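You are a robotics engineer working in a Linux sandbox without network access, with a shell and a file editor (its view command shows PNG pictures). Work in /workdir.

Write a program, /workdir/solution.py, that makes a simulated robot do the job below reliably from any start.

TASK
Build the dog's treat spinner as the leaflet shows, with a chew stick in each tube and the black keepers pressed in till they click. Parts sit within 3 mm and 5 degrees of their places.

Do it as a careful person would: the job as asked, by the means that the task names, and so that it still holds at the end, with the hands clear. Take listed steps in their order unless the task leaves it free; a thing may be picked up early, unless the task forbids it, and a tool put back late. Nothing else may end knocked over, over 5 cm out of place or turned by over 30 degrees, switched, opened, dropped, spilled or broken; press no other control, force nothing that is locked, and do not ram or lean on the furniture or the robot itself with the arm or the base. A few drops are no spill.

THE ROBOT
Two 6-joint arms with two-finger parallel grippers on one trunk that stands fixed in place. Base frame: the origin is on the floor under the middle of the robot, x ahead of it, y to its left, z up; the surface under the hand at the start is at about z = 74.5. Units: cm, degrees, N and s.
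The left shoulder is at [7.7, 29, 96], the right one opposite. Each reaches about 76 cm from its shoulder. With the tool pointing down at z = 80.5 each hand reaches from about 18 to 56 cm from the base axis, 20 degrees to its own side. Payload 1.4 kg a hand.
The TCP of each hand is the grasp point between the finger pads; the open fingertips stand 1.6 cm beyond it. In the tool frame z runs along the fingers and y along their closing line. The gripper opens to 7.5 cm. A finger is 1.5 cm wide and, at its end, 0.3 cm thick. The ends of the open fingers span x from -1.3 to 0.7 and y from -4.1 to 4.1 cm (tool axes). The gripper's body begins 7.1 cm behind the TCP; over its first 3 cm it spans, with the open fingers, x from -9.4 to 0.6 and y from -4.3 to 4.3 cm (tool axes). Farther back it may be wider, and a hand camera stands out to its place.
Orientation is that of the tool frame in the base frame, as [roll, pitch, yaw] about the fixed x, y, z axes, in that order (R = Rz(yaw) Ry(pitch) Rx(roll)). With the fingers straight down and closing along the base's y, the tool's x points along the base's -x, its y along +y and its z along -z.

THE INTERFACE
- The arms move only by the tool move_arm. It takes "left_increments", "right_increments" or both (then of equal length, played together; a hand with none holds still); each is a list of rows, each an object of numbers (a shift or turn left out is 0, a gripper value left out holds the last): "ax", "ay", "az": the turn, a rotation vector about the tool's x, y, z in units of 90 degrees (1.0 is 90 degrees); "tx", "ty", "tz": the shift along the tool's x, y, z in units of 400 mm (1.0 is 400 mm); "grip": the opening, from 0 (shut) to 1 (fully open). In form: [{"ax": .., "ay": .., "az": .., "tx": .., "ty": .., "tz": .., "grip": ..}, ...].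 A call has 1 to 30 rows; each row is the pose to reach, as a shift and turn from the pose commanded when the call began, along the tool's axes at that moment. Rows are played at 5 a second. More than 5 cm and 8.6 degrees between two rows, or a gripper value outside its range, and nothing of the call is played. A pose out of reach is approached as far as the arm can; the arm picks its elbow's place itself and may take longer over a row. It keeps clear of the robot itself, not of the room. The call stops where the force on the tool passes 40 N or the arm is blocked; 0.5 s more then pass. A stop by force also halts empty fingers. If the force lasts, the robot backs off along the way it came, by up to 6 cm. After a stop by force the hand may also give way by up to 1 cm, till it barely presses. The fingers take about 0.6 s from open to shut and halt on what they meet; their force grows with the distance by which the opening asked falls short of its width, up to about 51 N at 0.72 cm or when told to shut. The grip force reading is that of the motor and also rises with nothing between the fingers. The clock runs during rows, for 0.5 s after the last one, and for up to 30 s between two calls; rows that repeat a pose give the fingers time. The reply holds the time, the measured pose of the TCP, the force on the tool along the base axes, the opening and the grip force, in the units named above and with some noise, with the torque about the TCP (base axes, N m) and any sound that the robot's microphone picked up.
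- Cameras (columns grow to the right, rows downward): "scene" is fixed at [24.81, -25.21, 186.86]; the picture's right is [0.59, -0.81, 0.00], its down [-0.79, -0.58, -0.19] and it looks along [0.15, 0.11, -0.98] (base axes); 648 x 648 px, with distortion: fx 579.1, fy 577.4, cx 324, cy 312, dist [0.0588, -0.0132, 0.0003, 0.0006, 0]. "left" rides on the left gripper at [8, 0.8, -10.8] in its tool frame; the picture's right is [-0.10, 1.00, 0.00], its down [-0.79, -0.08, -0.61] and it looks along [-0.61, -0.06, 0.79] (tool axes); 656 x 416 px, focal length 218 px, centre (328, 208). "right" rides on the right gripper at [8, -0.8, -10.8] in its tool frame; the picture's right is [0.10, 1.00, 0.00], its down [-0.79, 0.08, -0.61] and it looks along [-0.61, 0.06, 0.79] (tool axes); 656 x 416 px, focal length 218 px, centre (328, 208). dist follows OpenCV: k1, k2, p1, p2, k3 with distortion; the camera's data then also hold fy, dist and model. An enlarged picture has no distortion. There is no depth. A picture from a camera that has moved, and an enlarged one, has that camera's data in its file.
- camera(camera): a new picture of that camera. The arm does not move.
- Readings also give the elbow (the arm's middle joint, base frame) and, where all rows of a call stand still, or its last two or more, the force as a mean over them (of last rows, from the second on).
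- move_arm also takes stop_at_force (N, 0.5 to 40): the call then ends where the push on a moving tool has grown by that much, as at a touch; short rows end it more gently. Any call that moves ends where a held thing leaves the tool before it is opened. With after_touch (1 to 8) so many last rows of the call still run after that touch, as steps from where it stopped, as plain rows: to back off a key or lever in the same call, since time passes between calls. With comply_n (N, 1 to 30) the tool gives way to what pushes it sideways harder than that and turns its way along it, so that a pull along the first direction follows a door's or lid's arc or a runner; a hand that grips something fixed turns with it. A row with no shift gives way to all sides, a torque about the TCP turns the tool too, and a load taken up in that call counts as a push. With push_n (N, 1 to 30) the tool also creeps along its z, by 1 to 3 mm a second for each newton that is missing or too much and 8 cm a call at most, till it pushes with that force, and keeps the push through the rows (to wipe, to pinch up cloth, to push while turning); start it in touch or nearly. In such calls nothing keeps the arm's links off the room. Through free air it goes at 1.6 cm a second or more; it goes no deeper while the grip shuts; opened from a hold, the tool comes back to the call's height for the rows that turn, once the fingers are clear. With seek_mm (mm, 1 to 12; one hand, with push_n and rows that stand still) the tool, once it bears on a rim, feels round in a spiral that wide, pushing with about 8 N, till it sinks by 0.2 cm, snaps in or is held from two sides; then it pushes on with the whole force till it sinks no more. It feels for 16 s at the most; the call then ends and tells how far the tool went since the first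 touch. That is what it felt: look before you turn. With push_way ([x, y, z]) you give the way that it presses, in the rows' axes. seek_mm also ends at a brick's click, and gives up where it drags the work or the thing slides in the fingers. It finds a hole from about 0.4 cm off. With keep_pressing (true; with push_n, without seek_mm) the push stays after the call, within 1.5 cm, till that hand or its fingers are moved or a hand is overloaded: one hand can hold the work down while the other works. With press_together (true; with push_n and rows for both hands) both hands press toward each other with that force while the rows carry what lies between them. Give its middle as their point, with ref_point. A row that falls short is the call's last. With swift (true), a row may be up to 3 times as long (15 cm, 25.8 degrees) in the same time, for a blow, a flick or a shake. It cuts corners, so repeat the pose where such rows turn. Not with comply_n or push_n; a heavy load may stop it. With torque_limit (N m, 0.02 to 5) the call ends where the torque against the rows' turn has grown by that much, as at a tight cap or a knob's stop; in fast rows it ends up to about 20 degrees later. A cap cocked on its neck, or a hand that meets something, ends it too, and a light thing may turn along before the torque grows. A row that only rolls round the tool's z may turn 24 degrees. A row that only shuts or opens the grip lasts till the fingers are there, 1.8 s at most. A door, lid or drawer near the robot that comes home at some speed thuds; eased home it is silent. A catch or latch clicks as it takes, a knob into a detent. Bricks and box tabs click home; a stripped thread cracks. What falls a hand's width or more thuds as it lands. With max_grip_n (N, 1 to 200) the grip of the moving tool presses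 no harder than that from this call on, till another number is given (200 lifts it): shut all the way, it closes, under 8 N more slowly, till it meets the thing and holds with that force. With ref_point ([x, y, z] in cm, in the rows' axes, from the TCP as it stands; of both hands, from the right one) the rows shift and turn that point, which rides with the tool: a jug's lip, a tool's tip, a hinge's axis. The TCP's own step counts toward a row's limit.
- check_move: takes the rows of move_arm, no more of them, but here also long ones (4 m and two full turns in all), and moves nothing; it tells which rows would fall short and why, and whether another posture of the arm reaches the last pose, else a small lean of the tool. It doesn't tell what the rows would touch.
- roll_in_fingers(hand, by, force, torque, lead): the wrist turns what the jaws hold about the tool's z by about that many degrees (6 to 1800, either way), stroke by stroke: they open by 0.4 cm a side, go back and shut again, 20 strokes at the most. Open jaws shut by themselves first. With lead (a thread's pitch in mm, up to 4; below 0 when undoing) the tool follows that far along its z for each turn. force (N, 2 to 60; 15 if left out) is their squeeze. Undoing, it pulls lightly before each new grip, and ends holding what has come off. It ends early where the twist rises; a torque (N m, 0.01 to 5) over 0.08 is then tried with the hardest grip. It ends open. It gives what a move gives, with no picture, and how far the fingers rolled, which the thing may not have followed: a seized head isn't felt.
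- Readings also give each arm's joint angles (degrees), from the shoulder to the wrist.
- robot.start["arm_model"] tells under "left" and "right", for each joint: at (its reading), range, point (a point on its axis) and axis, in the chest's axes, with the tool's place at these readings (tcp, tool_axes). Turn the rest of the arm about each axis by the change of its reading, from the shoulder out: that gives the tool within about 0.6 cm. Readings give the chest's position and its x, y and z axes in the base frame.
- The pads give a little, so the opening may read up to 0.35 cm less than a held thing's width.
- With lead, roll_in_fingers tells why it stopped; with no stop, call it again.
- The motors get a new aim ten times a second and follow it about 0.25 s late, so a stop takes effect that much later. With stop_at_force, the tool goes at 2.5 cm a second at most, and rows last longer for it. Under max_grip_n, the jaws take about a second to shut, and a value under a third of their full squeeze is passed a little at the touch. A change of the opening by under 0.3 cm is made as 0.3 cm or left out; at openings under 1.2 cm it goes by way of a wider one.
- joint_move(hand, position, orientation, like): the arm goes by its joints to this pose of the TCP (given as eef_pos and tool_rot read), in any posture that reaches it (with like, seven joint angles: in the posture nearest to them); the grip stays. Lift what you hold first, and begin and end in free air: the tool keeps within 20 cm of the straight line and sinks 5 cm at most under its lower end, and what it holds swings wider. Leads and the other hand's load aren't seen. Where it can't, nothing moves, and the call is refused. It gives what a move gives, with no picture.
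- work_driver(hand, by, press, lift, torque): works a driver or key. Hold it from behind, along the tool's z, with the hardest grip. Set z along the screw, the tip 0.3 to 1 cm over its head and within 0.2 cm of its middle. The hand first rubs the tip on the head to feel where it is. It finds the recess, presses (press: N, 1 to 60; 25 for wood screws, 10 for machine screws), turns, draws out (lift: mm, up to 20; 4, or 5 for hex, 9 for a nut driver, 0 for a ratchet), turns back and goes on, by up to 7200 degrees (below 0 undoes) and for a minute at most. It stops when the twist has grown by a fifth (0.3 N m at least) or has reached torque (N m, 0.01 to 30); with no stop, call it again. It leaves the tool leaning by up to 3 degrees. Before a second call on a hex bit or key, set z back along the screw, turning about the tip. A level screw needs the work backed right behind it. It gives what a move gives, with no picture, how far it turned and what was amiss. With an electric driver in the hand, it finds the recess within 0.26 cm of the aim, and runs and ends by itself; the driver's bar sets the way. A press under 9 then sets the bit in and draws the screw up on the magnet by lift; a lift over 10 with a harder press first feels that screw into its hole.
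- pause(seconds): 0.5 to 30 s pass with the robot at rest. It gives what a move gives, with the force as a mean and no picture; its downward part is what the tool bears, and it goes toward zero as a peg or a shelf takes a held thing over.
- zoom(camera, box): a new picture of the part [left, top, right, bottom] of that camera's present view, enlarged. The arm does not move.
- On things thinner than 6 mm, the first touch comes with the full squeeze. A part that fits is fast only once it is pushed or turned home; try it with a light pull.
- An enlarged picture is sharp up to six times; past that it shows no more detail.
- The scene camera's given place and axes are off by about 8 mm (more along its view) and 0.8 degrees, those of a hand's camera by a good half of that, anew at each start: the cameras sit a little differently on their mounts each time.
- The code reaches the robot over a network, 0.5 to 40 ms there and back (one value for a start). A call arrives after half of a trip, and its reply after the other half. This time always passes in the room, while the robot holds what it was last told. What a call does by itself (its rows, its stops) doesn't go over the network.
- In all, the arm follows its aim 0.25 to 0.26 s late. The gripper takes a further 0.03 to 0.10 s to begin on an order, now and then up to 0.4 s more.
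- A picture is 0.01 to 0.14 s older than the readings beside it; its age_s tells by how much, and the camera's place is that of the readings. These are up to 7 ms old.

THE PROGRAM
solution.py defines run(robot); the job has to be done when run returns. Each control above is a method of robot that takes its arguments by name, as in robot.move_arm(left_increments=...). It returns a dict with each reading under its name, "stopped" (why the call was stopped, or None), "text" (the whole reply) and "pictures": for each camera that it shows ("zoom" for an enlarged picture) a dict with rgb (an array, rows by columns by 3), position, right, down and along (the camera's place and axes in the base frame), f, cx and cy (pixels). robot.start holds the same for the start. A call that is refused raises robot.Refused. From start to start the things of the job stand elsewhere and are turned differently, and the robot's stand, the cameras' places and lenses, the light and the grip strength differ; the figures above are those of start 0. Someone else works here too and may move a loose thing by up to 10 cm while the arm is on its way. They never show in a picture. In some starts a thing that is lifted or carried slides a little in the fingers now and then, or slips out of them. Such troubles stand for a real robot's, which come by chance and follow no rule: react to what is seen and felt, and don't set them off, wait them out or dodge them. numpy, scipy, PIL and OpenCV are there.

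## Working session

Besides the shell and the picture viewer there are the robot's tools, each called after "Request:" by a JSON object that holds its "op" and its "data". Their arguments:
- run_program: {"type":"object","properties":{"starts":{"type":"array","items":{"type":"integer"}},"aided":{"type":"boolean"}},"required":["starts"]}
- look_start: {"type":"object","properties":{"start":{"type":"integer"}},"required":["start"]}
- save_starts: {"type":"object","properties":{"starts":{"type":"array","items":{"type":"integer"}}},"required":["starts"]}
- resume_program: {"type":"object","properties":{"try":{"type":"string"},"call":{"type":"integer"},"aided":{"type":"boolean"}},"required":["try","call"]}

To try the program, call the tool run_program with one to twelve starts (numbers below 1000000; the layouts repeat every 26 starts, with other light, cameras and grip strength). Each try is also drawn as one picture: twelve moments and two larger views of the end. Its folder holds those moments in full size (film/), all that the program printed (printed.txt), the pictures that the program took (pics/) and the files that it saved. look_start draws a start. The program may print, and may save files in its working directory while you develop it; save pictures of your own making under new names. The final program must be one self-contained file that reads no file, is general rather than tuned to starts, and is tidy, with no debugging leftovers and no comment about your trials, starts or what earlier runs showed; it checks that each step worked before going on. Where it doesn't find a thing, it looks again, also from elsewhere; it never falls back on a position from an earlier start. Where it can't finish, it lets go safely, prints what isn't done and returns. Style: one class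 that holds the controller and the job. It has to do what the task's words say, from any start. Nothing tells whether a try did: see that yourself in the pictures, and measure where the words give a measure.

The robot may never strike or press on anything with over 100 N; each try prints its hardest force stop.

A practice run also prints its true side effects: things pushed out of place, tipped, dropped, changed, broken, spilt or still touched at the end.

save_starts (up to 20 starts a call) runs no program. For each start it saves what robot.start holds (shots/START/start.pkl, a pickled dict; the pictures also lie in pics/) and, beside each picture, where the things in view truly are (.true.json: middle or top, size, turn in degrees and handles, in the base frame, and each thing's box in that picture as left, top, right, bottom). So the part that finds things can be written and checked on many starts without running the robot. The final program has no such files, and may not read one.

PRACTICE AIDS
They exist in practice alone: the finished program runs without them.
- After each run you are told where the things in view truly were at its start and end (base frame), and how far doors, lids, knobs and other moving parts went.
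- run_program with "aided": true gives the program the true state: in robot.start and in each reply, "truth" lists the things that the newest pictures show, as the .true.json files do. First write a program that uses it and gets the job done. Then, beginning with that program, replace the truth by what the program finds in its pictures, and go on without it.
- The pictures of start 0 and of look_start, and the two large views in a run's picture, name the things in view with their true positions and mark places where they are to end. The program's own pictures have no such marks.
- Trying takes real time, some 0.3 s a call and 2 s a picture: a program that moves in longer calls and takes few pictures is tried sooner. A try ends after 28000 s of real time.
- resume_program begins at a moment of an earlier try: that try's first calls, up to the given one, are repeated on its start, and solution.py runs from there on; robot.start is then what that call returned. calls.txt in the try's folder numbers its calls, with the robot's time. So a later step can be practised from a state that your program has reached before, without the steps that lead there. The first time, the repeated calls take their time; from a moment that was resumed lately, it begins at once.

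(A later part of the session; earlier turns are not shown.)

```bash
cd /workdir && sed -n 520,1010p solution.py
```

```text
    """Edges of one enlarged picture: as a list to search, and as distance maps for each direction."""
    rgb = cv2.GaussianBlur(picture["rgb"].astype(np.float32), (0, 0), 0.9)
    tile = Record(view=view, f=picture["f"], centre=np.array([picture["cx"], picture["cy"]]) - 0.5, rgb=rgb,
                  free=np.ones(rgb.shape[:2], np.uint8), maps=None)
    for piece in view.blinds:
        piece = piece[piece[:, 2] > 1]
        if len(piece) > 2:
            outline = cv2.convexHull(np.int32(piece[:, :2] / piece[:, 2:] * tile.f + tile.centre))
            cv2.fillConvexPoly(tile.free, outline, 0)
            cv2.polylines(tile.free, [outline], True, 0, int(3 + tile.f * 0.02))
    tile.free[[0, 1, -2, -1]] = tile.free[:, [0, 1, -2, -1]] = 0
    tone = cv2.transform(np.sqrt(rgb + 4), np.float32([[0.33, 0.34, 0.33], [0.7, 0, -0.7], [-0.4, 0.8, -0.4]]))
    gx, gy = cv2.Scharr(tone, -1, 1, 0, scale=1 / 32), cv2.Scharr(tone, -1, 0, 1, scale=1 / 32)
    xx, yy, xy = (cv2.transform(g, np.ones((1, 3), np.float32)) for g in (gx * gx, gy * gy, gx * gy))
    power, angle = cv2.cartToPolar(xx - yy, 2 * xy)
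    power, angle = np.sqrt(power), angle / 2
    dx, dy = cv2.polarToCart(power * 1000, angle)
    floor = max(60, 2500 * np.median(power[::4, ::4]))
    v, u = np.nonzero(cv2.Canny(np.int16(dx), np.int16(dy), floor, 1.7 * floor, L2gradient=True) & tile.free)
    tile.pixels, tile.angles = np.c_[u, v], angle[v, u]
    step = np.c_[np.cos(tile.angles), np.sin(tile.angles)]
    step = np.rint(step / np.abs(step).max(1, keepdims=True, initial=1e-6)).astype(int)
    before, here, after = (power[v + k * step[:, 1], u + k * step[:, 0]] for k in (-1, 0, 1))
    peak = np.clip((after - before) / np.maximum(4 * here - 2 * (after + before), 1e-6), -0.5, 0.5)
    tile.edges = tile.pixels + peak[:, None] * step
    tile.tree = cKDTree(np.vstack([edge_keys(tile.edges, tile.angles), np.full(4, 1e5)]))
    return tile


def make_view(T, picture, blinds=()):
    """What a camera sees from the pose T, past the blinds (convex pieces in its own frame)."""
    view = Record(T=T, blinds=blinds)
    view.tiles = [make_tile(picture, view)]
    return view


def edge_keys(uv, angle):
    return np.c_[uv, 5 * np.cos(2 * angle), 5 * np.sin(2 * angle)]


def distance_maps(tile):
    """For each direction, the distance in pixels to the nearest edge that runs about that way."""
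    if tile.maps is None:
        tile.maps = np.empty((EDGE_BINS,) + tile.free.shape, np.float16)
        for k in range(EDGE_BINS):
            u, v = tile.pixels[np.cos(2 * (tile.angles - k * np.pi / EDGE_BINS)) > np.cos(32 * DEG)].T
            blank = np.ones(tile.free.shape, np.uint8)
            blank[v, u] = 0
            tile.maps[k] = cv2.distanceTransform(blank, cv2.DIST_L2, 3)
    return tile.maps


def project(tile, points, ways=None):
    """Pixels of points given in the camera's frame and, with ways, the angles of their edges' normals."""
    xy = points[..., :2] / np.maximum(points[..., 2:], 0.01)
    uv = xy * tile.f + tile.centre
    if ways is None:
        return uv
    along = ways[..., :2] - xy * ways[..., 2:]
    return uv, np.arctan2(along[..., 0], -along[..., 1])


def pixel_index(tile, uv):
    rows, columns = tile.free.shape
    return (np.clip(uv[..., 1] + 0.5, 0, rows - 1).astype(np.int32),
            np.clip(uv[..., 0] + 0.5, 0, columns - 1).astype(np.int32))


def hidden(points, eye, things):
    """Which points are out of the eye's sight behind any of the things."""
    blocked = np.zeros(len(points), bool)
    for thing in things:
        back = inverse(thing.T)
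        local = apply(back, points)
        rays = apply(back, [eye]) - local
        reach = np.linalg.norm(rays, axis=1)
        rays /= reach[:, None]
        for solid in thing.shape.solids:
            offset = solid.centre - local
            ahead = np.maximum((offset * rays).sum(1), 0)
            k = np.flatnonzero(~blocked & ((offset ** 2).sum(1) - ahead ** 2 < solid.radius ** 2))
            if len(k):
                slope = rays[k] @ solid.planes[:, :3].T + 1e-12
                cut = -(local[k] @ solid.planes[:, :3].T + solid.planes[:, 3] + 0.02) / slope
                enter = np.where(slope < 0, cut, 0).max(1).clip(0)
                blocked[k] = enter < np.minimum(np.where(slope > 0, cut, np.inf).min(1), reach[k])
    return blocked


def visible_edges(thing, eye):
    """Points and directions of a thing's edges that face the eye, and which of them form its outline."""
    shape = thing.shape
    sight = unit(apply(inverse(thing.T), [eye]) - shape.points)
    a, b = ((face * sight).sum(1) for face in shape.faces)
    keep = (a * b < 0) | (shape.crease & (np.minimum(a, b) > 0.1))
    return apply(thing.T, shape.points[keep]), shape.ways[keep] @ thing.T[:3, :3].T, (a * b < 0)[keep]


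def sightings(thing, views, screens):
    """For each tile, the edge points of a thing that it should show past the screening things."""
    found, screens = [], [thing] + [other for other in screens if other is not thing]
    for view in views:
        points, ways, outline = visible_edges(thing, view.T[:3, 3])
        local = apply(inverse(view.T), points)
        shown = np.array([tile.free[pixel_index(tile, project(tile, local))] > 0 for tile in view.tiles])
        k = np.flatnonzero(shown.any(0))
        shown[:, k[hidden(points[k], view.T[:3, 3], screens)]] = False
        shown[0] &= ~shown[1:].any(0)
        found += [Record(tile=tile, points=points[s], ways=ways[s], outline=outline[s], blur=thing.shape.blur)
                  for tile, s in zip(view.tiles, shown) if s.sum() > 5]
    return found


def edge_match(seen, motions, slack, most=60):
    """For each motion, how near the moved edge points come to edges; slack (cm) is what counts as near."""
    total, count = np.zeros(len(motions)), 0
    for s in seen:
        stride = len(s.points) // most + 1
        M = (inverse(s.tile.view.T) @ motions).astype(np.float32)
        local = apply(M, np.float32(s.points[::stride]))
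        uv, angle = project(s.tile, local, np.float32(s.ways[::stride]) @ np.swapaxes(M[:, :3, :3], 1, 2))
        index = pixel_index(s.tile, uv)
        away = distance_maps(s.tile)[(np.rint(angle * (EDGE_BINS / np.pi)).astype(int) % EDGE_BINS,) + index]
        near = np.maximum(1 - away / (2 + slack * s.tile.f / np.maximum(local[..., 2], 1)), 0)
        total = total + np.where(s.tile.free[index], near, 0.3).mean(1) * len(s.points)
        count += len(s.points)
    return total / max(count, 1)


def search_motion(seen, pivot, cov, slack, rng, tries=400, rounds=6, most=60):
    """The motion within cov that best lays the points on edges, by a narrowing random search."""
    mean, scatter, stiffness = np.zeros(6), cov, np.linalg.inv(cov)
    for width in np.geomspace(slack, slack / 4, rounds):
        v = np.vstack([mean, rng.multivariate_normal(mean, scatter, tries, method="cholesky")])
        merit = edge_match(seen, twist(v, pivot), width, most) - 0.003 * ((v @ stiffness) * v).sum(1)
        best = v[np.argsort(-merit)[:tries // 16]]
        mean = best[0]
        scatter = 0.5 * (best - mean).T @ (best - mean) / len(best) + 0.08 * scatter
    return mean


def level_motions(seen, pivot, reach, turn):
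    """The best few motions over level ground, within reach (cm) and turn (degrees), that lay the points on edges."""
    steps = np.arange(-reach, reach + 1, 1.5)
    grid = np.array(list(itertools.product(steps, steps, [0], [0], [0], np.linspace(-turn, turn, 17) * DEG)))
    merit = np.concatenate([edge_match(seen, twist(some, pivot), 1.2, 150) for some in np.array_split(grid, 8)])
    for _ in range(6):
        v = grid[np.argmax(merit)]
        merit[np.linalg.norm((grid - v) * (1, 1, 0, 0, 0, 30), axis=1) < 4] = 0
        yield v


def nearest_edges(tile, uv, angle, limit):
    """How many pixels, along its normal, each edge point lies from a like edge (at most limit)."""
    k = tile.tree.query(edge_keys(uv, angle), distance_upper_bound=limit.max() + 2)[1].clip(max=len(tile.edges))
    offset = tile.tree.data[k, :2] - uv
    return np.clip(offset[:, 0] * np.cos(angle) + offset[:, 1] * np.sin(angle), -limit, limit)


def refine_motion(seen, pivot, cov, v, slack):
    """Least-squares fit of the motion v. Returns it and its covariance."""
    stiffness = np.linalg.inv(cov)
    for width in (slack, slack, slack / 2, slack / 2, slack / 4, slack / 8, 0, 0):
        normal, pull, motion = stiffness.copy(), -stiffness @ v, twist(v, pivot)
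        for s in seen:
            tile, R = s.tile, s.tile.view.T[:3, :3]
            points = apply(motion, s.points)
            local = (points - tile.view.T[:3, 3]) @ R
            uv, angle = project(tile, local, s.ways @ motion[:3, :3].T @ R)
            scale = tile.f / np.maximum(local[:, 2], 5)
            limit = 1.5 + (width + s.blur) * scale
            miss = nearest_edges(tile, uv, angle, limit)
            across = np.c_[np.cos(angle), np.sin(angle)]
            slope = np.c_[across, -(across * (uv - tile.centre)).sum(1) / tile.f] @ R.T * scale[:, None]
            J = np.c_[slope, np.cross(points - pivot - v[:3], slope)]
            weight = (1 - (miss / limit) ** 2) ** 2 / (1.2 ** 2 + (3 * s.blur * scale) ** 2)
            normal += (J.T * weight) @ J
            pull += J.T @ (weight * miss)
        v = v + np.linalg.solve(normal, pull)
    return v, np.linalg.inv(normal)


def edge_share(seen):
    """The share of edge points that lie on edges, beyond what clutter explains. Creases may well not show."""
    found, wanted = 0.0, 8.0
    for s in seen:
        local = apply(inverse(s.tile.view.T), s.points)
        uv, angle = project(s.tile, local, s.ways @ s.tile.view.T[:3, :3])
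        limit = 1.1 + s.blur * s.tile.f / np.maximum(local[:, 2], 5)
        aside = np.c_[np.cos(angle), np.sin(angle)] * (2 + 2 * limit[:, None])
        before, hit, after = (np.abs(nearest_edges(s.tile, uv + k * aside, angle, limit)) < limit for k in (-1, 0, 1))
        chance = 0.35 * (before.sum() + after.sum())
        found += hit.sum() - chance
        wanted += np.where(hit | s.outline, 1, 0.35).sum() - chance
    return max(found, 0) / max(wanted, 8)


def fit_pose(thing, views, screens, cov, slack, rng=None, tries=300):
    """Move a thing, within cov, to where the views show it (with rng: by a search). Returns its edge share there."""
    start, pivot, v = thing.T, thing.T[:3, 3], np.zeros(6)
    for searching in [True] * bool(rng) + [False, False]:
        seen, back = sightings(thing, views, screens), inverse(twist(v, pivot))
        for s in seen:
            s.points, s.ways = apply(back, s.points), s.ways @ back[:3, :3].T
        if searching:
            v = search_motion(seen, pivot, cov, slack, rng, tries)
        else:
            v = refine_motion(seen, pivot, cov, v, slack)[0]
        thing.T, slack = twist(v, pivot) @ start, slack / 2
    return edge_share(sightings(thing, views, screens))


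# ---------------------------------------------------------------- spotting parts

# Ranges of warmth, greenness and brightness: logarithms of colours, taken against the board's mat.
COLOURS = {"wood": ((0.42, 0.04, -0.9), (1.2, 0.24, 2)), "black": ((0.1, -0.06, -4), (0.75, 0.08, 0.15)),
           "brown": ((1.1, -0.14, -2), (2.3, 0.11, 0.1)), "red": ((0.5, -2, -2), (3, -0.16, 2)),
           "yellow": ((0.8, 0.3, -2), (4, 2, 2)), "blue": ((-3, -0.3, -2), (-0.3, 0.3, 2))}
KIT = {"post": ["wood"] * 4, "tube": ["red", "yellow", "blue"], "keeper": ["black"] * 4, "stick": ["brown"] * 3}
CELL = np.array([0.4, 0.4, 0.8])


def has_colour(rgb, mat, colour):
    tone = np.log((rgb + 8) / (mat + 8)) @ np.array([[1, 0, -1], [-0.5, 1, -0.5], [1 / 3] * 3]).T
    return ((tone > COLOURS[colour][0]) & (tone < COLOURS[colour][1])).all(-1)


def colours_at(points, view, screens):
    """The colours of those points that the view's wide picture shows."""
    tile = view.tiles[0]
    index = pixel_index(tile, project(tile, apply(inverse(view.T), points)))
    return tile.rgb[index][(tile.free[index] > 0) & ~hidden(points, view.T[:3, 3], screens)]


def colour_share(part, views, screens):
    """How much of a part shows its colour."""
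    points, others = apply(part.T, part.shape.core), [thing for thing in screens if thing is not part]
    hits = np.concatenate([has_colour(colours_at(points, view, others), view.mat, part.colour) for view in views])
    return hits.sum() / max(len(hits), 1)


def nearest_views(views, T):
    return sorted(views, key=lambda view: np.linalg.norm(view.T[:3, 3] - T[:3, 3]))[:4]


def resting_turns(kind):
    """Orientations in which a loose part may be found."""
    def spun(step, end, *tilts):
        return [rot(2, yaw * DEG) @ rot(1, b * DEG) @ rot(0, a * DEG)
                for a, b in tilts for yaw in np.arange(0, end, step)]

    upright = spun(15, 180, (0, 0), (180, 0))
    if kind == "post":
        return upright + spun(7.5, 360, (66, 0), (78, 0), (90, 0), (102, 0), (114, 0), (90, 40), (90, -40), (0, 90))
    if kind == "keeper":
        return upright + spun(15, 360, (65, 0), (90, 0), (115, 0), (90, 25), (90, -25), (0, 30), (0, 90))
    lying = spun(7.5, 360, (0, 78), (0, 90), (0, 102))
    return upright + lying if kind == "tube" else upright[:1] + lying


def axial_moves(kind):
    """Moves of a part about or along its length that show only at its pins, its tongue or its ends."""
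    if kind == "keeper":
        return [twist(np.r_[0, 0, 0, a * DEG, 0, 0], 0.5 * Z) for a in range(45, 360, 45)]
    spins, slides = np.r_[-5:0, 1:6] * 9 * DEG, np.r_[-4:0, 1:5] * 0.6
    return {"tube": pose(rot(2, spins)), "stick": shift(np.outer(slides, Z))}.get(kind, [])


def look_alikes(kind):
    """Moves of a part that leave its bulk where it is."""
    if kind == "post":
        upturned = [twist(np.r_[0, 0, z, 0, np.pi, 0], np.zeros(3)) for z in (0, 1.6)]
        return upturned + [shift(1.6 * Z), shift(-1.6 * Z), *pose(rot(2, np.array([-50, -25, 25, 50]) * DEG))]
    spins = [pose(rot(2, a * DEG) @ rot(1, b * DEG)) for a in range(0, 180, 20) for b in (0, 180)]
    return spins[1:] if kind == "tube" else axial_moves(kind)


def evidence(views, low, high, colours, known):
    """A grid of cells over a region, holding what the views show there: level edges by direction, then colours."""
    cells = np.float32(np.stack(np.meshgrid(*map(np.arange, low, high, CELL), indexing="ij"), -1))
    points = cells.reshape(-1, 3)
    ways = rot(2, np.arange(EDGE_BINS) * np.pi / EDGE_BINS) @ X
    total, count = np.zeros((len(points), EDGE_BINS + len(colours)), np.float32), np.full(len(points), 0.3, np.float32)
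    for view in views:
        local = apply(np.float32(inverse(view.T)), points)
        steep = np.flatnonzero(local @ view.T[2, :3] < -0.75 * np.linalg.norm(local, axis=1))
        for tile in view.tiles:
            v, u = pixel_index(tile, project(tile, local[steep]))
            shown = tile.free[v, u] > 0
            if not shown.any():
                continue
            k, weight = steep[shown], 0.3 if tile is view.tiles[0] else 1.0
            rows, columns = np.mgrid[1:tile.free.shape[0]:2, 1:tile.free.shape[1]:2][..., None]
            rays = np.stack(np.broadcast_arrays(columns - tile.centre[0], rows - tile.centre[1], tile.f), -1)
            angle = project(tile, np.float32(rays), np.float32(ways @ view.T[:3, :3]))[1]
            away = distance_maps(tile)[np.rint(angle * (EDGE_BINS / np.pi)).astype(int) % EDGE_BINS, rows, columns]
            near = np.maximum(1 - away * np.median(local[k, 2]) / (0.6 * tile.f), 0)
            layers = np.dstack([near] + [has_colour(tile.rgb[1::2, 1::2], view.mat, colour) for colour in colours])
            total[k] += np.float32(weight * layers)[v[shown] // 2, u[shown] // 2]
            count[k] += weight
    total /= count[:, None]
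    for thing in known:
        for block in thing.shape.blocks:
            solid = convex(apply(thing.T, block))
            k = np.flatnonzero(((points > solid.corners.min(0)) & (points < solid.corners.max(0))).all(1))
            total[k[outside(solid, points[k]) < -0.15], EDGE_BINS:] = -1
    return np.ascontiguousarray(np.int16(200 * total).reshape(cells.shape[:3] + (-1,)).transpose(3, 2, 0, 1))


def likely_poses(kind, edges, colour, low):
    """Poses at which a part's outline from above and its colour match the evidence, the best first."""
    turns, rim = resting_turns(kind), 17
    _, levels, nx, ny = edges.shape
    best, choice = np.zeros((2, nx - 2 * rim, ny - 2 * rim)), np.zeros((2, nx - 2 * rim, ny - 2 * rim, 2), int)
    for n, R in enumerate(turns):
        part = Record(shape=SHAPES[kind], T=pose(R))
        points, ways, _ = visible_edges(part, 100 * Z)
        keep = (np.abs(ways[:, 2]) < 0.7) & ~hidden(points, 100 * Z, [part])
        keep &= points[:, 2] > points[:, 2].max() - 6.5
        bins = np.rint(np.arctan2(ways[keep, 1], ways[keep, 0]) * EDGE_BINS / np.pi).astype(int) % EDGE_BINS
        core, heights = apply(part.T, part.shape.core), apply(part.T, part.shape.corners)[:, 2] / CELL[2]
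        samples = [(edges[bins[k]], points[keep][k]) for k in np.linspace(0, len(bins) - 1, 42).astype(int)]
        samples += [(colour, core[k]) for k in np.linspace(0, len(core) - 1, 18).astype(int)]
        first = int(np.ceil(-heights.min()))
        last = min(first + 9, levels - int(np.ceil(heights.max())))
        score = np.zeros((last - first,) + best.shape[1:], np.int16)
        for layer, point in samples:
            i, j, k = np.rint(point / CELL).astype(int)
            score += layer[first + k:last + k, rim + i:nx - rim + i, rim + j:ny - rim + j]
        top, upright = score.max(0) / (200 * len(samples)), int(abs(R[2, 2]) > 0.8)
        better = top > best[upright]
        best[upright, better] = top[better]
        choice[upright, better] = np.c_[np.full(better.sum(), n), first + score[:, better].argmax(0)]
    while best.max() > 0.3:
        at = upright, i, j = np.unravel_index(best.argmax(), best.shape)
        n, k = choice[at]
        yield pose(turns[n], low + CELL * (i + rim, j + rim, k))
        best[upright, max(i - 4, 0):i + 5, max(j - 4, 0):j + 5] = 0


def overlap(part, others):
    """How deep (cm, from -1 on) a part's core lies in the table or in other things."""
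    core = apply(part.T, part.shape.core)
    depth = TABLE_TOP - core[:, 2].min()
    for other in others:
        local = apply(inverse(other.T), core)
        for hollow in other.shape.hollows:
            local = local[outside(hollow, local) > 0.1]
        depth = max([depth] + [-outside(solid, local).min(initial=1) for solid in other.shape.solids])
    return depth


# ---------------------------------------------------------------- the job

class SpinnerBuilder:
    """Drives the two arms and their cameras through the whole assembly."""

    GRIP_FORCE = {"post": 200, "keeper": 200, "tube": 30, "stick": 20}
    SURVEY_LINES = (-4, 7, -13, -1, 14, -9)
    JOINT_ERRORS = np.array([1, 1, 2, 2, 1.8, 2.2]) * DEG
    PLAY = np.r_[[0.12] * 3, [0.3 * DEG] * 3]

    def __init__(self, robot):
        self.robot = robot
        self.rng = np.random.default_rng(0)
        self.board = Record(kind="board", shape=SHAPES["board"], T=np.eye(4))
        self.base = Record(kind="base", shape=SHAPES["base"], T=np.eye(4))
        self.parts, self.doubted = [], []
        self.clicks = self.surveys = self.stalls = 0
        self.seats = {kind: seats(kind) for kind in ("post", "tube", "keeper", "stick")}
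        self.arms = [Record(name=name, first=7 + 18 * k, held=None, misses=0, mat=np.full(3, 110.0))
                     for k, name in enumerate(SIDE)]
        self.moving, self.press_limit = self.arms[0], 23
        self.read(robot.start)
        for arm in self.arms:
            arm.mount = inverse(arm.reading) @ camera_pose(robot.start["pictures"][arm.name])
            arm.command, arm.command_doubt = arm.reading, spread(0.03, 0.05)
        # A Kalman filter holds where the board lies (x, y, z, yaw), where the base lies on it (x, y, yaw) and,
        # for each arm, the errors of its joint readings, the error of its camera's mount and its present play.
        per_arm = np.r_[self.JOINT_ERRORS, [0.4] * 3, [0.5 * DEG] * 3, self.PLAY]
        self.state = np.r_[ARM_LENGTH, 0, TABLE_HEIGHT - TABLE_TOP, np.zeros(40)]
        self.cov = np.diag(np.r_[0, 0, 0, 0, 0.1, 0.1, 0.3 * DEG, per_arm, per_arm] ** 2)

    # ------------------------------------------------------------ where the arms are

    def read(self, reply):
        self.reply = reply
        sounds = [line for line in reply["text"].splitlines() if line.startswith("heard")]
        self.clicks += any("snap" in sound or "click" in sound for sound in sounds)
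        for arm in self.arms:
            R = Rotation.from_euler("xyz", reply[arm.name + "_tool_rot"], degrees=True).as_matrix()
            arm.reading = pose(R, reply[arm.name + "_eef_pos"])
            arm.opening = reply[arm.name + "_gripper_width"]
            arm.force = np.array(reply[arm.name + "_force"])
            arm.q = solve_arm(arm.name, arm.reading)[0]
            if arm.held:
                arm.held.T = self.tool(arm) @ arm.hold

    def stand(self, state=None):
        """Pose of the robot's base frame."""
        state = self.state if state is None else state
        return inverse(pose(rot(2, state[3]), state[:3]))

    @staticmethod
    def base_pose(state):
        return pose(rot(2, state[6]), (state[4], state[5], 0))

    def unsettle(self, shifts):
        """Allow for the base, and a little for the board, having been pushed by about that many cm."""
        self.cov[:7, :7] += np.diag((shifts * np.array([0.2, 0.2, 0, 0.3 * DEG, 1, 1, 4 * DEG])) ** 2)

    def things(self, ignored=None):
        return [thing for thing in [self.board, self.base] + self.parts if thing is not ignored]

    def tool(self, arm, q=None, state=None):
        """True pose of the tool when the joints read q."""
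        state = self.state if state is None else state
        errors, _, play = state[arm.first:arm.first + 18].reshape(3, 6)
        T = arm_frames(arm.name, (arm.q if q is None else q) + errors)[-1]
        return self.stand(state) @ T @ twist(play, -8 * Z)

    def aim(self, arm):
        """True pose at which the tool would be if it did not trail its command."""
        return self.tool(arm, solve_arm(arm.name, arm.command)[0])

    def mount(self, arm, state=None):
        state = self.state if state is None else state
        return twist(state[arm.first + 6:arm.first + 12], arm.mount[:3, 3]) @ arm.mount

    def camera(self, arm, state=None):
        return self.tool(arm, state=state) @ self.mount(arm, state)

    def joints_for(self, arm, T):
        """Joint readings that put the tool truly at T, and their margin in degrees."""
        errors, _, play = self.state[arm.first:arm.first + 18].reshape(3, 6)
        q, margin = solve_arm(arm.name, inverse(self.stand()) @ T @ inverse(twist(play, -8 * Z)))
        return q - errors, np.minimum(margin, joint_margin(q - errors))

    def forget(self, first, sizes, keep=0.0):
        """Keep only a share of what is known of the errors that the state holds from first on."""
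        k = first + np.arange(len(sizes))
        self.state[k] *= keep
        self.cov[k] *= keep
        self.cov[:, k] *= keep
        self.cov[k, k] += (1 - keep ** 2) * sizes ** 2

    # ------------------------------------------------------------ moving

    def send(self, arm, rows, **options):
        """One call of move_arm. Raises InterruptedError if it is stopped or the held part is gone."""
        self.moving, before = arm, arm.reading
        self.read(self.robot.move_arm(**{arm.name + "_increments": rows}, **options))
        self.forget(arm.first + 12, self.PLAY, np.exp(-0.02 - np.dot(apart(arm.reading, before), (0.05, 1))))
        if self.reply["stopped"]:
            self.halted(arm, self.reply["stopped"])

    @staticmethod
    def halted(arm, reason):
        """Break off after a stop, which leaves the arm's command about where the arm is."""
        arm.command, arm.command_doubt = arm.reading, spread(0.5, 1.0)
        raise InterruptedError(reason)

    def drive(self, arm, joints, opening=None, in_touch=False, **options):
        """Play a list of joint readings as rows."""
        for first in range(0, len(joints), 30):
            chunk, rows = arm_frames(arm.name, np.array(joints[first:first + 30]))[-1], []
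            for D in inverse(arm.command) @ chunk:
                values = np.r_[Rotation.from_matrix(D[:3, :3]).as_rotvec() / (90 * DEG), D[:3, 3] / 40]
                rows.append(dict(zip(("ax", "ay", "az", "tx", "ty", "tz"), values.tolist())))
            if opening is not None:
                rows[0]["grip"] = float(np.clip(opening / FULL_OPENING, 0, 1))
            self.send(arm, rows, **options)
            if not in_touch and np.dot(apart(arm.reading, chunk[-1]), (1, 10)) > 6:
                self.halted(arm, "the arm has fallen short")
            self.follow_command(arm, chunk[-1], in_touch)
            if arm.held and arm.opening < EMPTY_OPENING:
                raise InterruptedError(f"the {arm.held.kind} has slipped out")
            if "leant on" in self.reply["text"]:
                raise InterruptedError("the arm has touched something")

    @staticmethod
    def follow_command(arm, command, in_touch):
        """Keep track of the pose that rows start from; in free air the readings scatter around it."""
        carry, way = np.eye(6), command[:3, 3] - arm.command[:3, 3]
        carry[:3, 3:] = np.cross(way, np.eye(3))
        doubt = carry @ arm.command_doubt @ carry.T + spread(0.01, 0.02)
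        gain = doubt @ np.linalg.inv(doubt + spread(0.08, 0.25) * (1 + np.linalg.norm(way) / 5)) * (not in_touch)
        arm.command = twist(gain @ difference(arm.reading, command), command[:3, 3]) @ command
        arm.command_doubt = doubt - gain @ doubt

    def grip(self, arm, opening, **options):
```

```bash
cd /workdir && sed -n 1010,1420p solution.py
```

```text
    def grip(self, arm, opening, **options):
        self.send(arm, [{"grip": float(np.clip(opening / FULL_OPENING, 0, 1))}] * 2, **options)

    def slide(self, arm, T, step=1.5, **options):
        """Move the tool to T in a straight line, step cm a row."""
        start = self.aim(arm)
        v = difference(T, start)
        count = int(max(np.linalg.norm(v[:3]) / step, np.linalg.norm(v[3:]) / (4 * DEG))) + 1
        shares = np.r_[np.arange(1, count + 1) / (count + 0.25), 1]
        self.drive(arm, self.joints_for(arm, twist(shares[:, None] * v, start[:3, 3]) @ start)[0], **options)

    def bear(self, arm, poses, point, force):
        """Take the tool through the poses, aimed so far past them that it exerts a force at a point (in its own frame).

        The joints give way unevenly, so an aim straight below would also push sideways.
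        """
        errors = self.state[arm.first:arm.first + 6]
        joints = [q + joint_torques(arm.name, q + errors, point, force) / JOINT_STIFFNESS
                  for q in self.joints_for(arm, np.reshape(poses, (-1, 4, 4)))[0]]
        self.drive(arm, self.rows_between(arm, [solve_arm(arm.name, arm.command)[0]] + joints, 0.5), in_touch=True)

    @staticmethod
    def rows_between(arm, corners, step=3.5):
        """Joint readings along straight lines in joint space, spaced as rows may be."""
        rows = []
        for a, b in zip(corners, corners[1:]):
            T = arm_frames(arm.name, np.linspace(a, b, 13))[-1]
            moves = np.linalg.norm(np.diff(T[:, :3, 3], axis=0), axis=1)
            turns = np.linalg.norm(np.diff(T[:, :3, :3], axis=0), axis=(1, 2)) / np.sqrt(2) / DEG
            rows += list(np.linspace(a, b, int(12 * np.maximum(moves, turns / 2.1).max() / step) + 2)[1:])
        return np.array(rows)

    def room_along(self, arm, joints, obstacles, opening, horizon):
        """Least room of the arm, the hand and what it holds at each of the joint readings."""
        T = self.tool(arm, joints)
        balls = hand_balls(round(opening, 1), 0)
        if arm.held:
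            skin = apply(arm.hold, arm.held.shape.skin)
            balls = np.vstack([balls, np.c_[skin, np.full(len(skin), 0.1)]])
        links, radii = arm_balls(arm.name, joints)
        centres = np.concatenate([apply(T, balls[:, :3]), apply(self.stand(), links)], 1)
        return clearance(centres, np.r_[balls[:, 3], radii], obstacles, horizon).min(1)

    def route(self, arm, goal, opening):
        """A short, roomy way through joint space to the goal, or None.

        It comes as the rows before and after the fingers go to the opening; rows are short where room is tight.
        """
        obstacles, start, wanted = self.obstacles(arm.held), arm.q, 2.5
        at_ends = np.r_[self.room_along(arm, start[None], obstacles, arm.opening, wanted),
                        self.room_along(arm, goal[None], obstacles, opening, wanted)]
        ends = self.tool(arm, np.array([start, goal]))

        def departures(q, T):
            """Corners by which the arm may leave a pose: none, straight up, backwards, or by folding."""
            above, margin = self.joints_for(arm, shift(np.outer((3.5, 7, 10.5, 14, 17.5), Z)) @ T)
            behind, spare = self.joints_for(arm, T[None] @ shift(-8 * Z))
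            folds = np.pad([(6, 0), (13, 0), (19, 0), (27, 0), (15, 25), (40, 0)], ((0, 0), (1, 3))) * DEG
            lifts = [above[:count] for count in range(len(above) + 1) if (margin[:count] > 1).all()]
            return lifts + [[corner] for corner in (*behind[spare > 1], *(q - folds))]

        ways = [np.clip([start, *a, *b[::-1], goal], np.minimum(JOINT_LOW, start), np.maximum(JOINT_HIGH, start))
                for a in departures(start, ends[0]) for b in departures(goal, ends[1])]
        ways.sort(key=lambda way: np.linalg.norm(np.diff(way, axis=0) * (4, 4, 3, 2, 2, 1), axis=1).sum())
        best, least = None, -1.8
        for way in ways:
            joints = np.vstack([start, self.rows_between(arm, way, 1.2)])
            if wrist_reach(joints).min() < min(wrist_reach(start), wrist_reach(goal), 9) - 1:
                continue
            gone = np.linalg.norm(self.tool(arm, joints)[:, None, :3, 3] - ends[:, :3, 3], axis=2)
            needed = (at_ends - 0.4 + 0.15 * gone).min(1).clip(max=wanted)
            room = after = self.room_along(arm, joints, obstacles, arm.opening, wanted)
            if opening != arm.opening:
                after = self.room_along(arm, joints, obstacles, opening, wanted)
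            k = np.argmax(np.minimum(room, after))
            room = np.r_[room[:k + 1], after[k + 1:]]
            spare = (room - needed).min()
            if spare > least and (room > np.minimum(needed, 0.3)).all() and after[k] > min(room[k] - 0.01, 0.3):
                time = np.cumsum(np.interp(room, (1.3, wanted), (1, 0.34))).astype(int)
                kept = np.diff(time, prepend=-1) > 0
                best, least = ([*joints[:k][kept[:k]], joints[k]], [*joints[k:][kept[k:]], goal]), spare
                if spare > -0.01:
                    break
        return best

    def travel(self, arm, goal, opening=None):
        """Go through free air to the joint readings goal, with the other arm out of the way."""
        if goal is not REST[arm.name]:
            self.rest(self.other(arm))
        same = opening is None or abs(opening - arm.opening) < 0.3
        for _ in range(3):
            legs = self.route(arm, goal, arm.opening if same else opening)
            if legs and same:
                return self.drive(arm, legs[0] + legs[1])
            if legs:
                self.drive(arm, legs[0][1:])
                return self.drive(arm, 3 * legs[0][-1:] + legs[1], opening)
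            self.rise(arm, 5)
        raise InterruptedError("there is no clear way")

    def rise(self, arm, height):
        """Lift the tool along the faces of its fingers, as far as it can go up to height."""
        steps = lifted(self.tool(arm), np.linspace(0, height, 6)[:, None])
        self.slide(arm, steps[np.cumprod(self.joints_for(arm, steps[1:])[1] > -2).sum()])

    def other(self, arm):
        return self.arms[arm is self.arms[0]]

    def rest(self, arm):
        if np.abs(arm.q - REST[arm.name]).max() > 5 * DEG:
            self.travel(arm, REST[arm.name])

    # ------------------------------------------------------------ seeing

    def enlarged(self, camera, local=None):
        """An enlarged picture around points given in the camera's frame, or else of its whole view."""
        lens = self.robot.start["pictures"][camera]
        size = np.array(lens["rgb"].shape[1::-1])
        middle = half = size / 2
        if local is not None:
            uv = (local[:, :2] / np.maximum(local[:, 2:], 1) * lens["f"] + (lens["cx"], lens["cy"])).clip(0, size)
            half = size / 2 * np.clip((np.ptp(uv, axis=0) / size).max(), 0.2, 0.5)
            middle = ((uv.min(0) + uv.max(0)) / 2).clip(half, size - half)
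        corners = [round(float(v)) for v in (*(middle - half), *(middle + half))]
        return self.robot.zoom(camera=camera, box=corners)["pictures"]["zoom"]

    def hand_view(self, arm, *focuses):
        """A wide picture from a hand's camera and one for each set of points, with the hand itself masked."""
        picture = self.enlarged(arm.name)
        arm.reading = camera_pose(picture) @ inverse(arm.mount)
        arm.q = solve_arm(arm.name, arm.reading)[0]
        blinds = [apply(inverse(self.mount(arm)), piece) for piece in hand_pieces(arm.opening)]
        view = make_view(self.camera(arm), picture, blinds)
        view.tiles += [make_tile(self.enlarged(arm.name, apply(inverse(view.T), points)), view) for points in focuses]
        return view

    def learn(self, model, view, marks, screens, least=0.5):
        """Fit a view, whose pose is model(state), to things of known pose (marks), and tell the filter if it fits."""
        def expected():
            return [s for thing in marks for s in sightings(thing, [view], screens)]

        here = model(self.state)
        H = np.array([difference(model(self.state + step), here) for step in 1e-4 * np.eye(len(self.state))]).T / 1e-4
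        doubt = H @ self.cov @ H.T
        gain = self.cov @ H.T @ np.linalg.inv(doubt)
        slack = max(0.3, 0.7 * np.sqrt(np.trace(doubt[:3, :3])))
        best = None
        for tries in (0, 500, 500, 1500):
            state, view.T = self.state, here
            for again in (False, True):
                seen, eye, v = expected(), view.T[:3, 3], np.zeros(6)
                if tries and not again:
                    v = search_motion(seen, eye, doubt, slack, self.rng, tries, 8, 100)
                v, left = refine_motion(seen, eye, doubt, v, 0.2 if again else max(0.3, slack / 3))
                state = state - gain @ v
                view.T = model(state)
            share = edge_share(expected())
            if share > least:
                best, least = (state, self.cov - gain @ (doubt - left) @ gain.T), share
            if least > (0.8 if tries or slack < 0.4 else 1):
                break
        if best:
            self.state, self.cov = best[0], (best[1] + best[1].T) / 2
        view.T = model(self.state)
        return least if best else 0.0

    def look(self, arm, *focuses):
        """A view from a hand's camera, which is located by the board and the base."""
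        view = self.hand_view(arm, *focuses)
        by_board = self.learn(functools.partial(self.camera, arm), view, [self.board], self.things())
        view.fit = by_board, self.see_base(arm, view, by_board > 0.7)
        arm.misses = 0 if any(view.fit) else arm.misses + 1
        if arm.held:
            arm.held.T = self.tool(arm) @ arm.hold
        mat = colours_at(MAT_POINTS, view, self.things())
        if by_board and len(mat) > 150 and view.T[2, 3] > 25:
            arm.mat = np.median(mat, 0)
        view.mat = arm.mat
        return view

    def see_base(self, arm, view, far):
        """Follow the loose base and all that is built on it: near its last place, then, if allowed, far from it."""
        def model(state):
            return self.base.T @ inverse(self.base_pose(state)) @ self.camera(arm, state)

        share, state, cov = 0.0, self.state, self.cov
        marks = [self.base] + [part for part in self.parts if part.kind == "post" and part.done]
        seen = [s for thing in marks for s in sightings(thing, [view], self.things())]
        shown = sum(len(s.points) for s in seen)
        moves = level_motions(seen, self.base.T[:3, 3], 12, 48) if far and shown > 150 else []
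        for k, move in enumerate(itertools.chain([np.zeros(6)] * 2 * (shown > 60), moves)):
            self.state, self.cov = state.copy(), cov.copy()
            self.state[4:7] += move[[0, 1, 5]]
            self.unsettle(min(k, 1))
            share = self.learn(model, view, marks, self.things(), 0.65 if k < 2 else 0.78)
            if share:
                break
        else:
            self.state, self.cov = state, cov
        view.T, self.base.T = self.camera(arm), self.base_pose(self.state)
        for seat in itertools.chain(*self.seats.values()):
            T = self.base.T @ seat.on_base
            seat.T, seat.way = T, T[:3, :3] @ seat.T[:3, :3].T @ seat.way
            if seat.part:
                seat.part.T = seat.T
        return share

    def see_fingertips(self, arm):
        """Learn from the open fingertips' outline how the camera sits on the hand."""
        tips = Record(shape=fingertip_shape(), T=np.eye(4))
        picture = self.enlarged(arm.name, apply(inverse(self.mount(arm)), 1.3 * tips.shape.corners))
        view = make_view(self.mount(arm), picture)
        return self.learn(lambda state: self.mount(arm, state), view, [tips], [])

    def viewpoint(self, arm, target, eye):
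        """Joint readings, clear of everything, that put the camera near eye with target in view past the fingers."""
        obstacles, best = self.obstacles(arm.held), arm.q
        for scatter in (70, 30, 14, 7, 3):
            q = best + scatter * DEG * self.rng.normal(size=(6000, 6))
            q = np.vstack([best, q[joint_margin(q) > 4]])
            C = self.tool(arm, q) @ self.mount(arm)
            sight = unit(apply(inverse(C), [target])[:, 0])
            cost = (np.linalg.norm(C[:, :3, 3] - eye, axis=1) / 5 + 0.5 * np.linalg.norm(q - arm.q, axis=1)
                    + (sight[:, 0] / 0.45) ** 2 + ((np.arctan2(-sight[:, 1], sight[:, 2]) / DEG - 24) / 6) ** 2)
            top = np.argsort(cost)[:30]
            best = q[top[np.argmin(cost[top] - 20 * self.room_along(arm, q[top], obstacles, FULL_OPENING, 4.0))]]
        return best

    def look_from(self, target, offset, radius, arm=None):
        """Look at the region within radius of target from about target + offset, by default with the nearer arm."""
        eye = np.add(target, offset)
        arm = arm or self.arms[int(apply(inverse(self.stand()), [eye])[0, 1] < 0)]
        self.travel(arm, self.viewpoint(arm, target, eye), None if arm.held else FULL_OPENING)
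        return self.look(arm, target + box(radius, radius, min(radius, 3)))

    def find_board(self):
        """Search the table for the work board, with the scene camera or else with either hand's."""
        for arm in [None] + self.arms:
            if arm:
                self.travel(arm, self.viewpoint(arm, np.zeros(3), np.array([-15, 8 * SIDE[arm.name], 45])))
                view, doubt = self.hand_view(arm), spread(1.0, 2.5)
            else:
                picture = self.enlarged("scene")
                view, doubt = make_view(self.stand() @ camera_pose(picture), picture), spread(1.2, 0.8)
            seen, fits = sightings(self.board, [view], []) + sightings(self.base, [view], []), []
            for move in level_motions(seen, np.zeros(3), 22.5, 20):
                guess = Record(shape=self.board.shape, T=twist(move, np.zeros(3)))
                fits.append((fit_pose(guess, [view], [], doubt, 1.2, self.rng), inverse(self.stand()) @ guess.T))
            share, T = max(fits, key=lambda fit: fit[0])
            if share > 0.45:
                self.forget(0, np.array([1.5, 1.5, 0.5, 1.5 * DEG]))
                self.state[:4] = *T[:2, 3], TABLE_HEIGHT - TABLE_TOP, np.arctan2(T[1, 0], T[0, 0])
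                return

    def calibrate(self, arm):
        """Learn an arm's errors anew by looking at the board from above. Returns whether that has worked."""
        self.forget(arm.first, self.JOINT_ERRORS)
        arm.misses = np.inf
        for y in (16, 30, 4):
            target = np.array([-4, y * SIDE[arm.name], 1])
            self.travel(arm, self.viewpoint(arm, target, target + (-6, 0, 38)), FULL_OPENING)
            self.see_fingertips(arm)
            view = self.hand_view(arm, target + box(15, 15, 3))
            for marks in ([self.board, self.base], [self.board]):
                if self.learn(functools.partial(self.camera, arm), view, marks, self.things(), 0.7):
                    arm.misses = 0
                    return True
        return False

    # ------------------------------------------------------------ finding parts

    def judge(self, part, views, cov, slack, search=True):
        """Fit a part to the views. Returns how well (0 to 1) its edges, its colour and the room for it then agree."""
        others = self.things(part)
        share = fit_pose(part, views, others, cov, slack, self.rng if search else None)
        # Tubes mirror what is near them, so less of them shows their own colour.
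        colour = colour_share(part, views, others) * (2 if part.kind == "tube" else 1)
        return share * min(0.3 + 0.8 * colour, 1) * np.clip(1 - 1.5 * overlap(part, others), 0, 1)

    def best_alike(self, part, views):
        """Try the poses that look much like the part's present one, and keep the best. Returns how well it fits."""
        fits = []
        for T in part.T @ np.array([np.eye(4), *look_alikes(part.kind)]):
            part.T = T
            fits.append((self.judge(part, views, spread(0.3, 8), 0.4, False), part.T))
        part.T = max(fits, key=lambda fit: fit[0])[1]
        return self.judge(part, views, spread(0.3, 5), 0.2, False)

    def check_axis(self, part, views):
        """Turn a part about its length, or slide it along that, if it then clearly fits better."""
        start = best = part.T
        cov = spread((0.1, 0.1, 0.2), (1, 1, 8), start[:3, :3])
        least = max(self.judge(part, views, cov, 0.3, False) + 0.08, 0.7)
        for move in axial_moves(part.kind):
            part.T = start @ move
            merit = self.judge(part, views, cov, 0.3, False)
            if merit > least:
                best, least = part.T, merit
        part.T = best

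    def missing(self):
        """Kinds and colours of the parts whose places are not known."""
        wanted = collections.Counter((kind, colour) for kind in KIT for colour in KIT[kind])
        return wanted - collections.Counter((part.kind, part.colour) for part in self.parts)

    def spot_parts(self, views, low, high, floor):
        """Add the missing parts that the views show between the corners low and high (x, y), a little over floor."""
        low, high = np.r_[np.subtract(low, 7), floor], np.r_[np.add(high, 7), floor + 17.6]
        wanted = list(self.missing())
        layers = evidence(views, low, high, [colour for _, colour in wanted], self.things())
        for (kind, colour), layer in zip(wanted, layers[EDGE_BINS:]):
            doubtful = []
            tried = [seat.T for seat, _ in self.free_seats(kind) if seat.tried]
            for T in itertools.chain(tried, likely_poses(kind, layers[:EDGE_BINS], layer, low)):
                sunk = max(TABLE_TOP - 0.3 - apply(T, SHAPES[kind].corners)[:, 2].min(), 0)
                part = Record(kind=kind, colour=colour, shape=SHAPES[kind], T=shift(sunk * Z) @ T,
                              seat=None, done=False, checked=False, failed=[])
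                # Along the table's edges the floor looks much like a stick.
                inside = min(T[0, 3] - TABLE_FRONT, TABLE_END - abs(T[1, 3]))
                if inside < (1.2 if kind == "stick" else -2) or overlap(part, self.parts) > 0.3:
                    continue
                part.merit = self.judge(part, nearest_views(views, T), spread(0.4, (9, 9, 5)), 0.5)
                if part.merit > 0.35 or (part.merit > 0.1 and len(doubtful) < 2):
                    part.merit = self.best_alike(part, nearest_views(views, T))
                (self.parts if part.merit > 0.72 else doubtful).append(part)
                if len(doubtful) > 12 or not self.missing()[kind, colour]:
                    break
            for part in sorted(doubtful, key=lambda part: -part.merit)[:6]:
                if self.missing()[kind, colour] and part.merit > 0.3:
                    part.merit = self.judge(part, nearest_views(views, part.T), spread(0.2, 4), 0.3)
                    afloat = overlap(part, self.things()) < -0.9
                    if part.merit > 0.5 and not afloat and part.T[0, 3] < LEAFLET_FRONT - 4.5:
                        self.parts.append(part)

    def track(self, part, views):
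        """Follow a part in new views. Returns whether it is still about where it was."""
        start = part.T
        for cov, slack, search in ((spread((0.2, 0.2, 0.1), (1, 1, 3)), 0.25, False), (spread(0.7, 10), 0.7, True)):
            part.T = start
            merit = self.judge(part, views, cov, slack, search)
            if merit > 0.55:
                if not part.seat:
                    self.check_axis(part, views)
                return True
        part.T = start
        return False

    def lose(self, part):
        print(f"The {part.kind} is not where it was.")
        self.parts = [other for other in self.parts if other is not part]
        self.doubted.append(part.T[:3, 3])
        self.unseat(part)

    @staticmethod
    def unseat(part):
        if part.seat:
            part.seat.part = None
        part.seat, part.checked = None, False

    def take_stock(self, views, low, high):
        """Find anew the loose parts between the corners low and high (x, y), in the views that could be located."""
        def beyond(part):
            return np.abs(part.T[:2, 3].clip(low, high) - part.T[:2, 3]).max()

        views = [view for view in views if any(view.fit)]
        if not views:
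            return
        for part in [part for part in self.parts if not (part.seat or beyond(part))]:
            if not self.track(part, nearest_views(views, part.T)):
                self.lose(part)
            elif part.failed:
                self.best_alike(part, nearest_views(views, part.T))
        if self.missing():
            self.spot_parts(views, low, high, TABLE_TOP - 0.8)
        tops = [part.T[:2, 3] for part in self.parts if part.seat and beyond(part) < 4]
        if self.missing() and tops:
            self.spot_parts(views, np.min(tops, 0) - 4, np.max(tops, 0) + 4, 11.2)
        if not self.missing():
            self.doubted.clear()

    def search_around(self, middle):
        """Look from three sides at the place where a part was last seen."""
        views = [self.look_from(np.r_[middle[:2], 1], offset, 15) for offset in ((-9, 0, 36), (4, 9, 36), (4, -9, 36))]
        self.take_stock(views, middle[:2] - 13, middle[:2] + 13)

    def survey(self):
        """Locate the board and the arms, and look at the whole length of the table, each time along another line."""
        x, views = self.SURVEY_LINES[self.surveys], []
        self.surveys += 1
        for arm in self.arms:
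            self.rest(arm)
        self.find_board()
        for arm in self.arms:
            for k in range(5 * self.calibrate(arm)):
                views.append(self.look_from(np.array([x, 12 * k * SIDE[arm.name], 1]), (6 * (-1) ** k, 0, 38), 15, arm))
        self.take_stock(views, (x - 17, -60), (x + 22, 58))

    # ------------------------------------------------------------ planning

    def obstacles(self, ignored=None):
        """The table, the things on it, the leaflet, the robot's own plate and the ironing board on the left."""
        blocks = [box(200, 200, (-2, TABLE_TOP))]
        blocks += [apply(thing.T, block) for thing in self.things(ignored) for block in thing.shape.blocks]
        blocks += [np.vstack([box((LEAFLET_FRONT, 45), 30, (-1, 0)), box((31, 45), 30, (29, 30))]),
                   apply(self.stand(), box((-10, 16.5), 43, (85, 89.5))), box((-100, 29), (57.5, 120), (0, 13.5))]
        return [column(block) for block in blocks]

    def hand_costs(self, arm, T, width, ways, obstacles, gap=FINGER_GAP, least_margin=3.0, least_room=0.0):
        """How awkward tool poses are (inf: impossible), judged by reach, also ways off them, and by room."""
        cost = np.full(len(T), np.inf)
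        extremes = np.array([(8.6, 0, -12, 2.7), (-9.4, 0, -5, 0), (-4.4, 0, -16.6, 4.2)])
```

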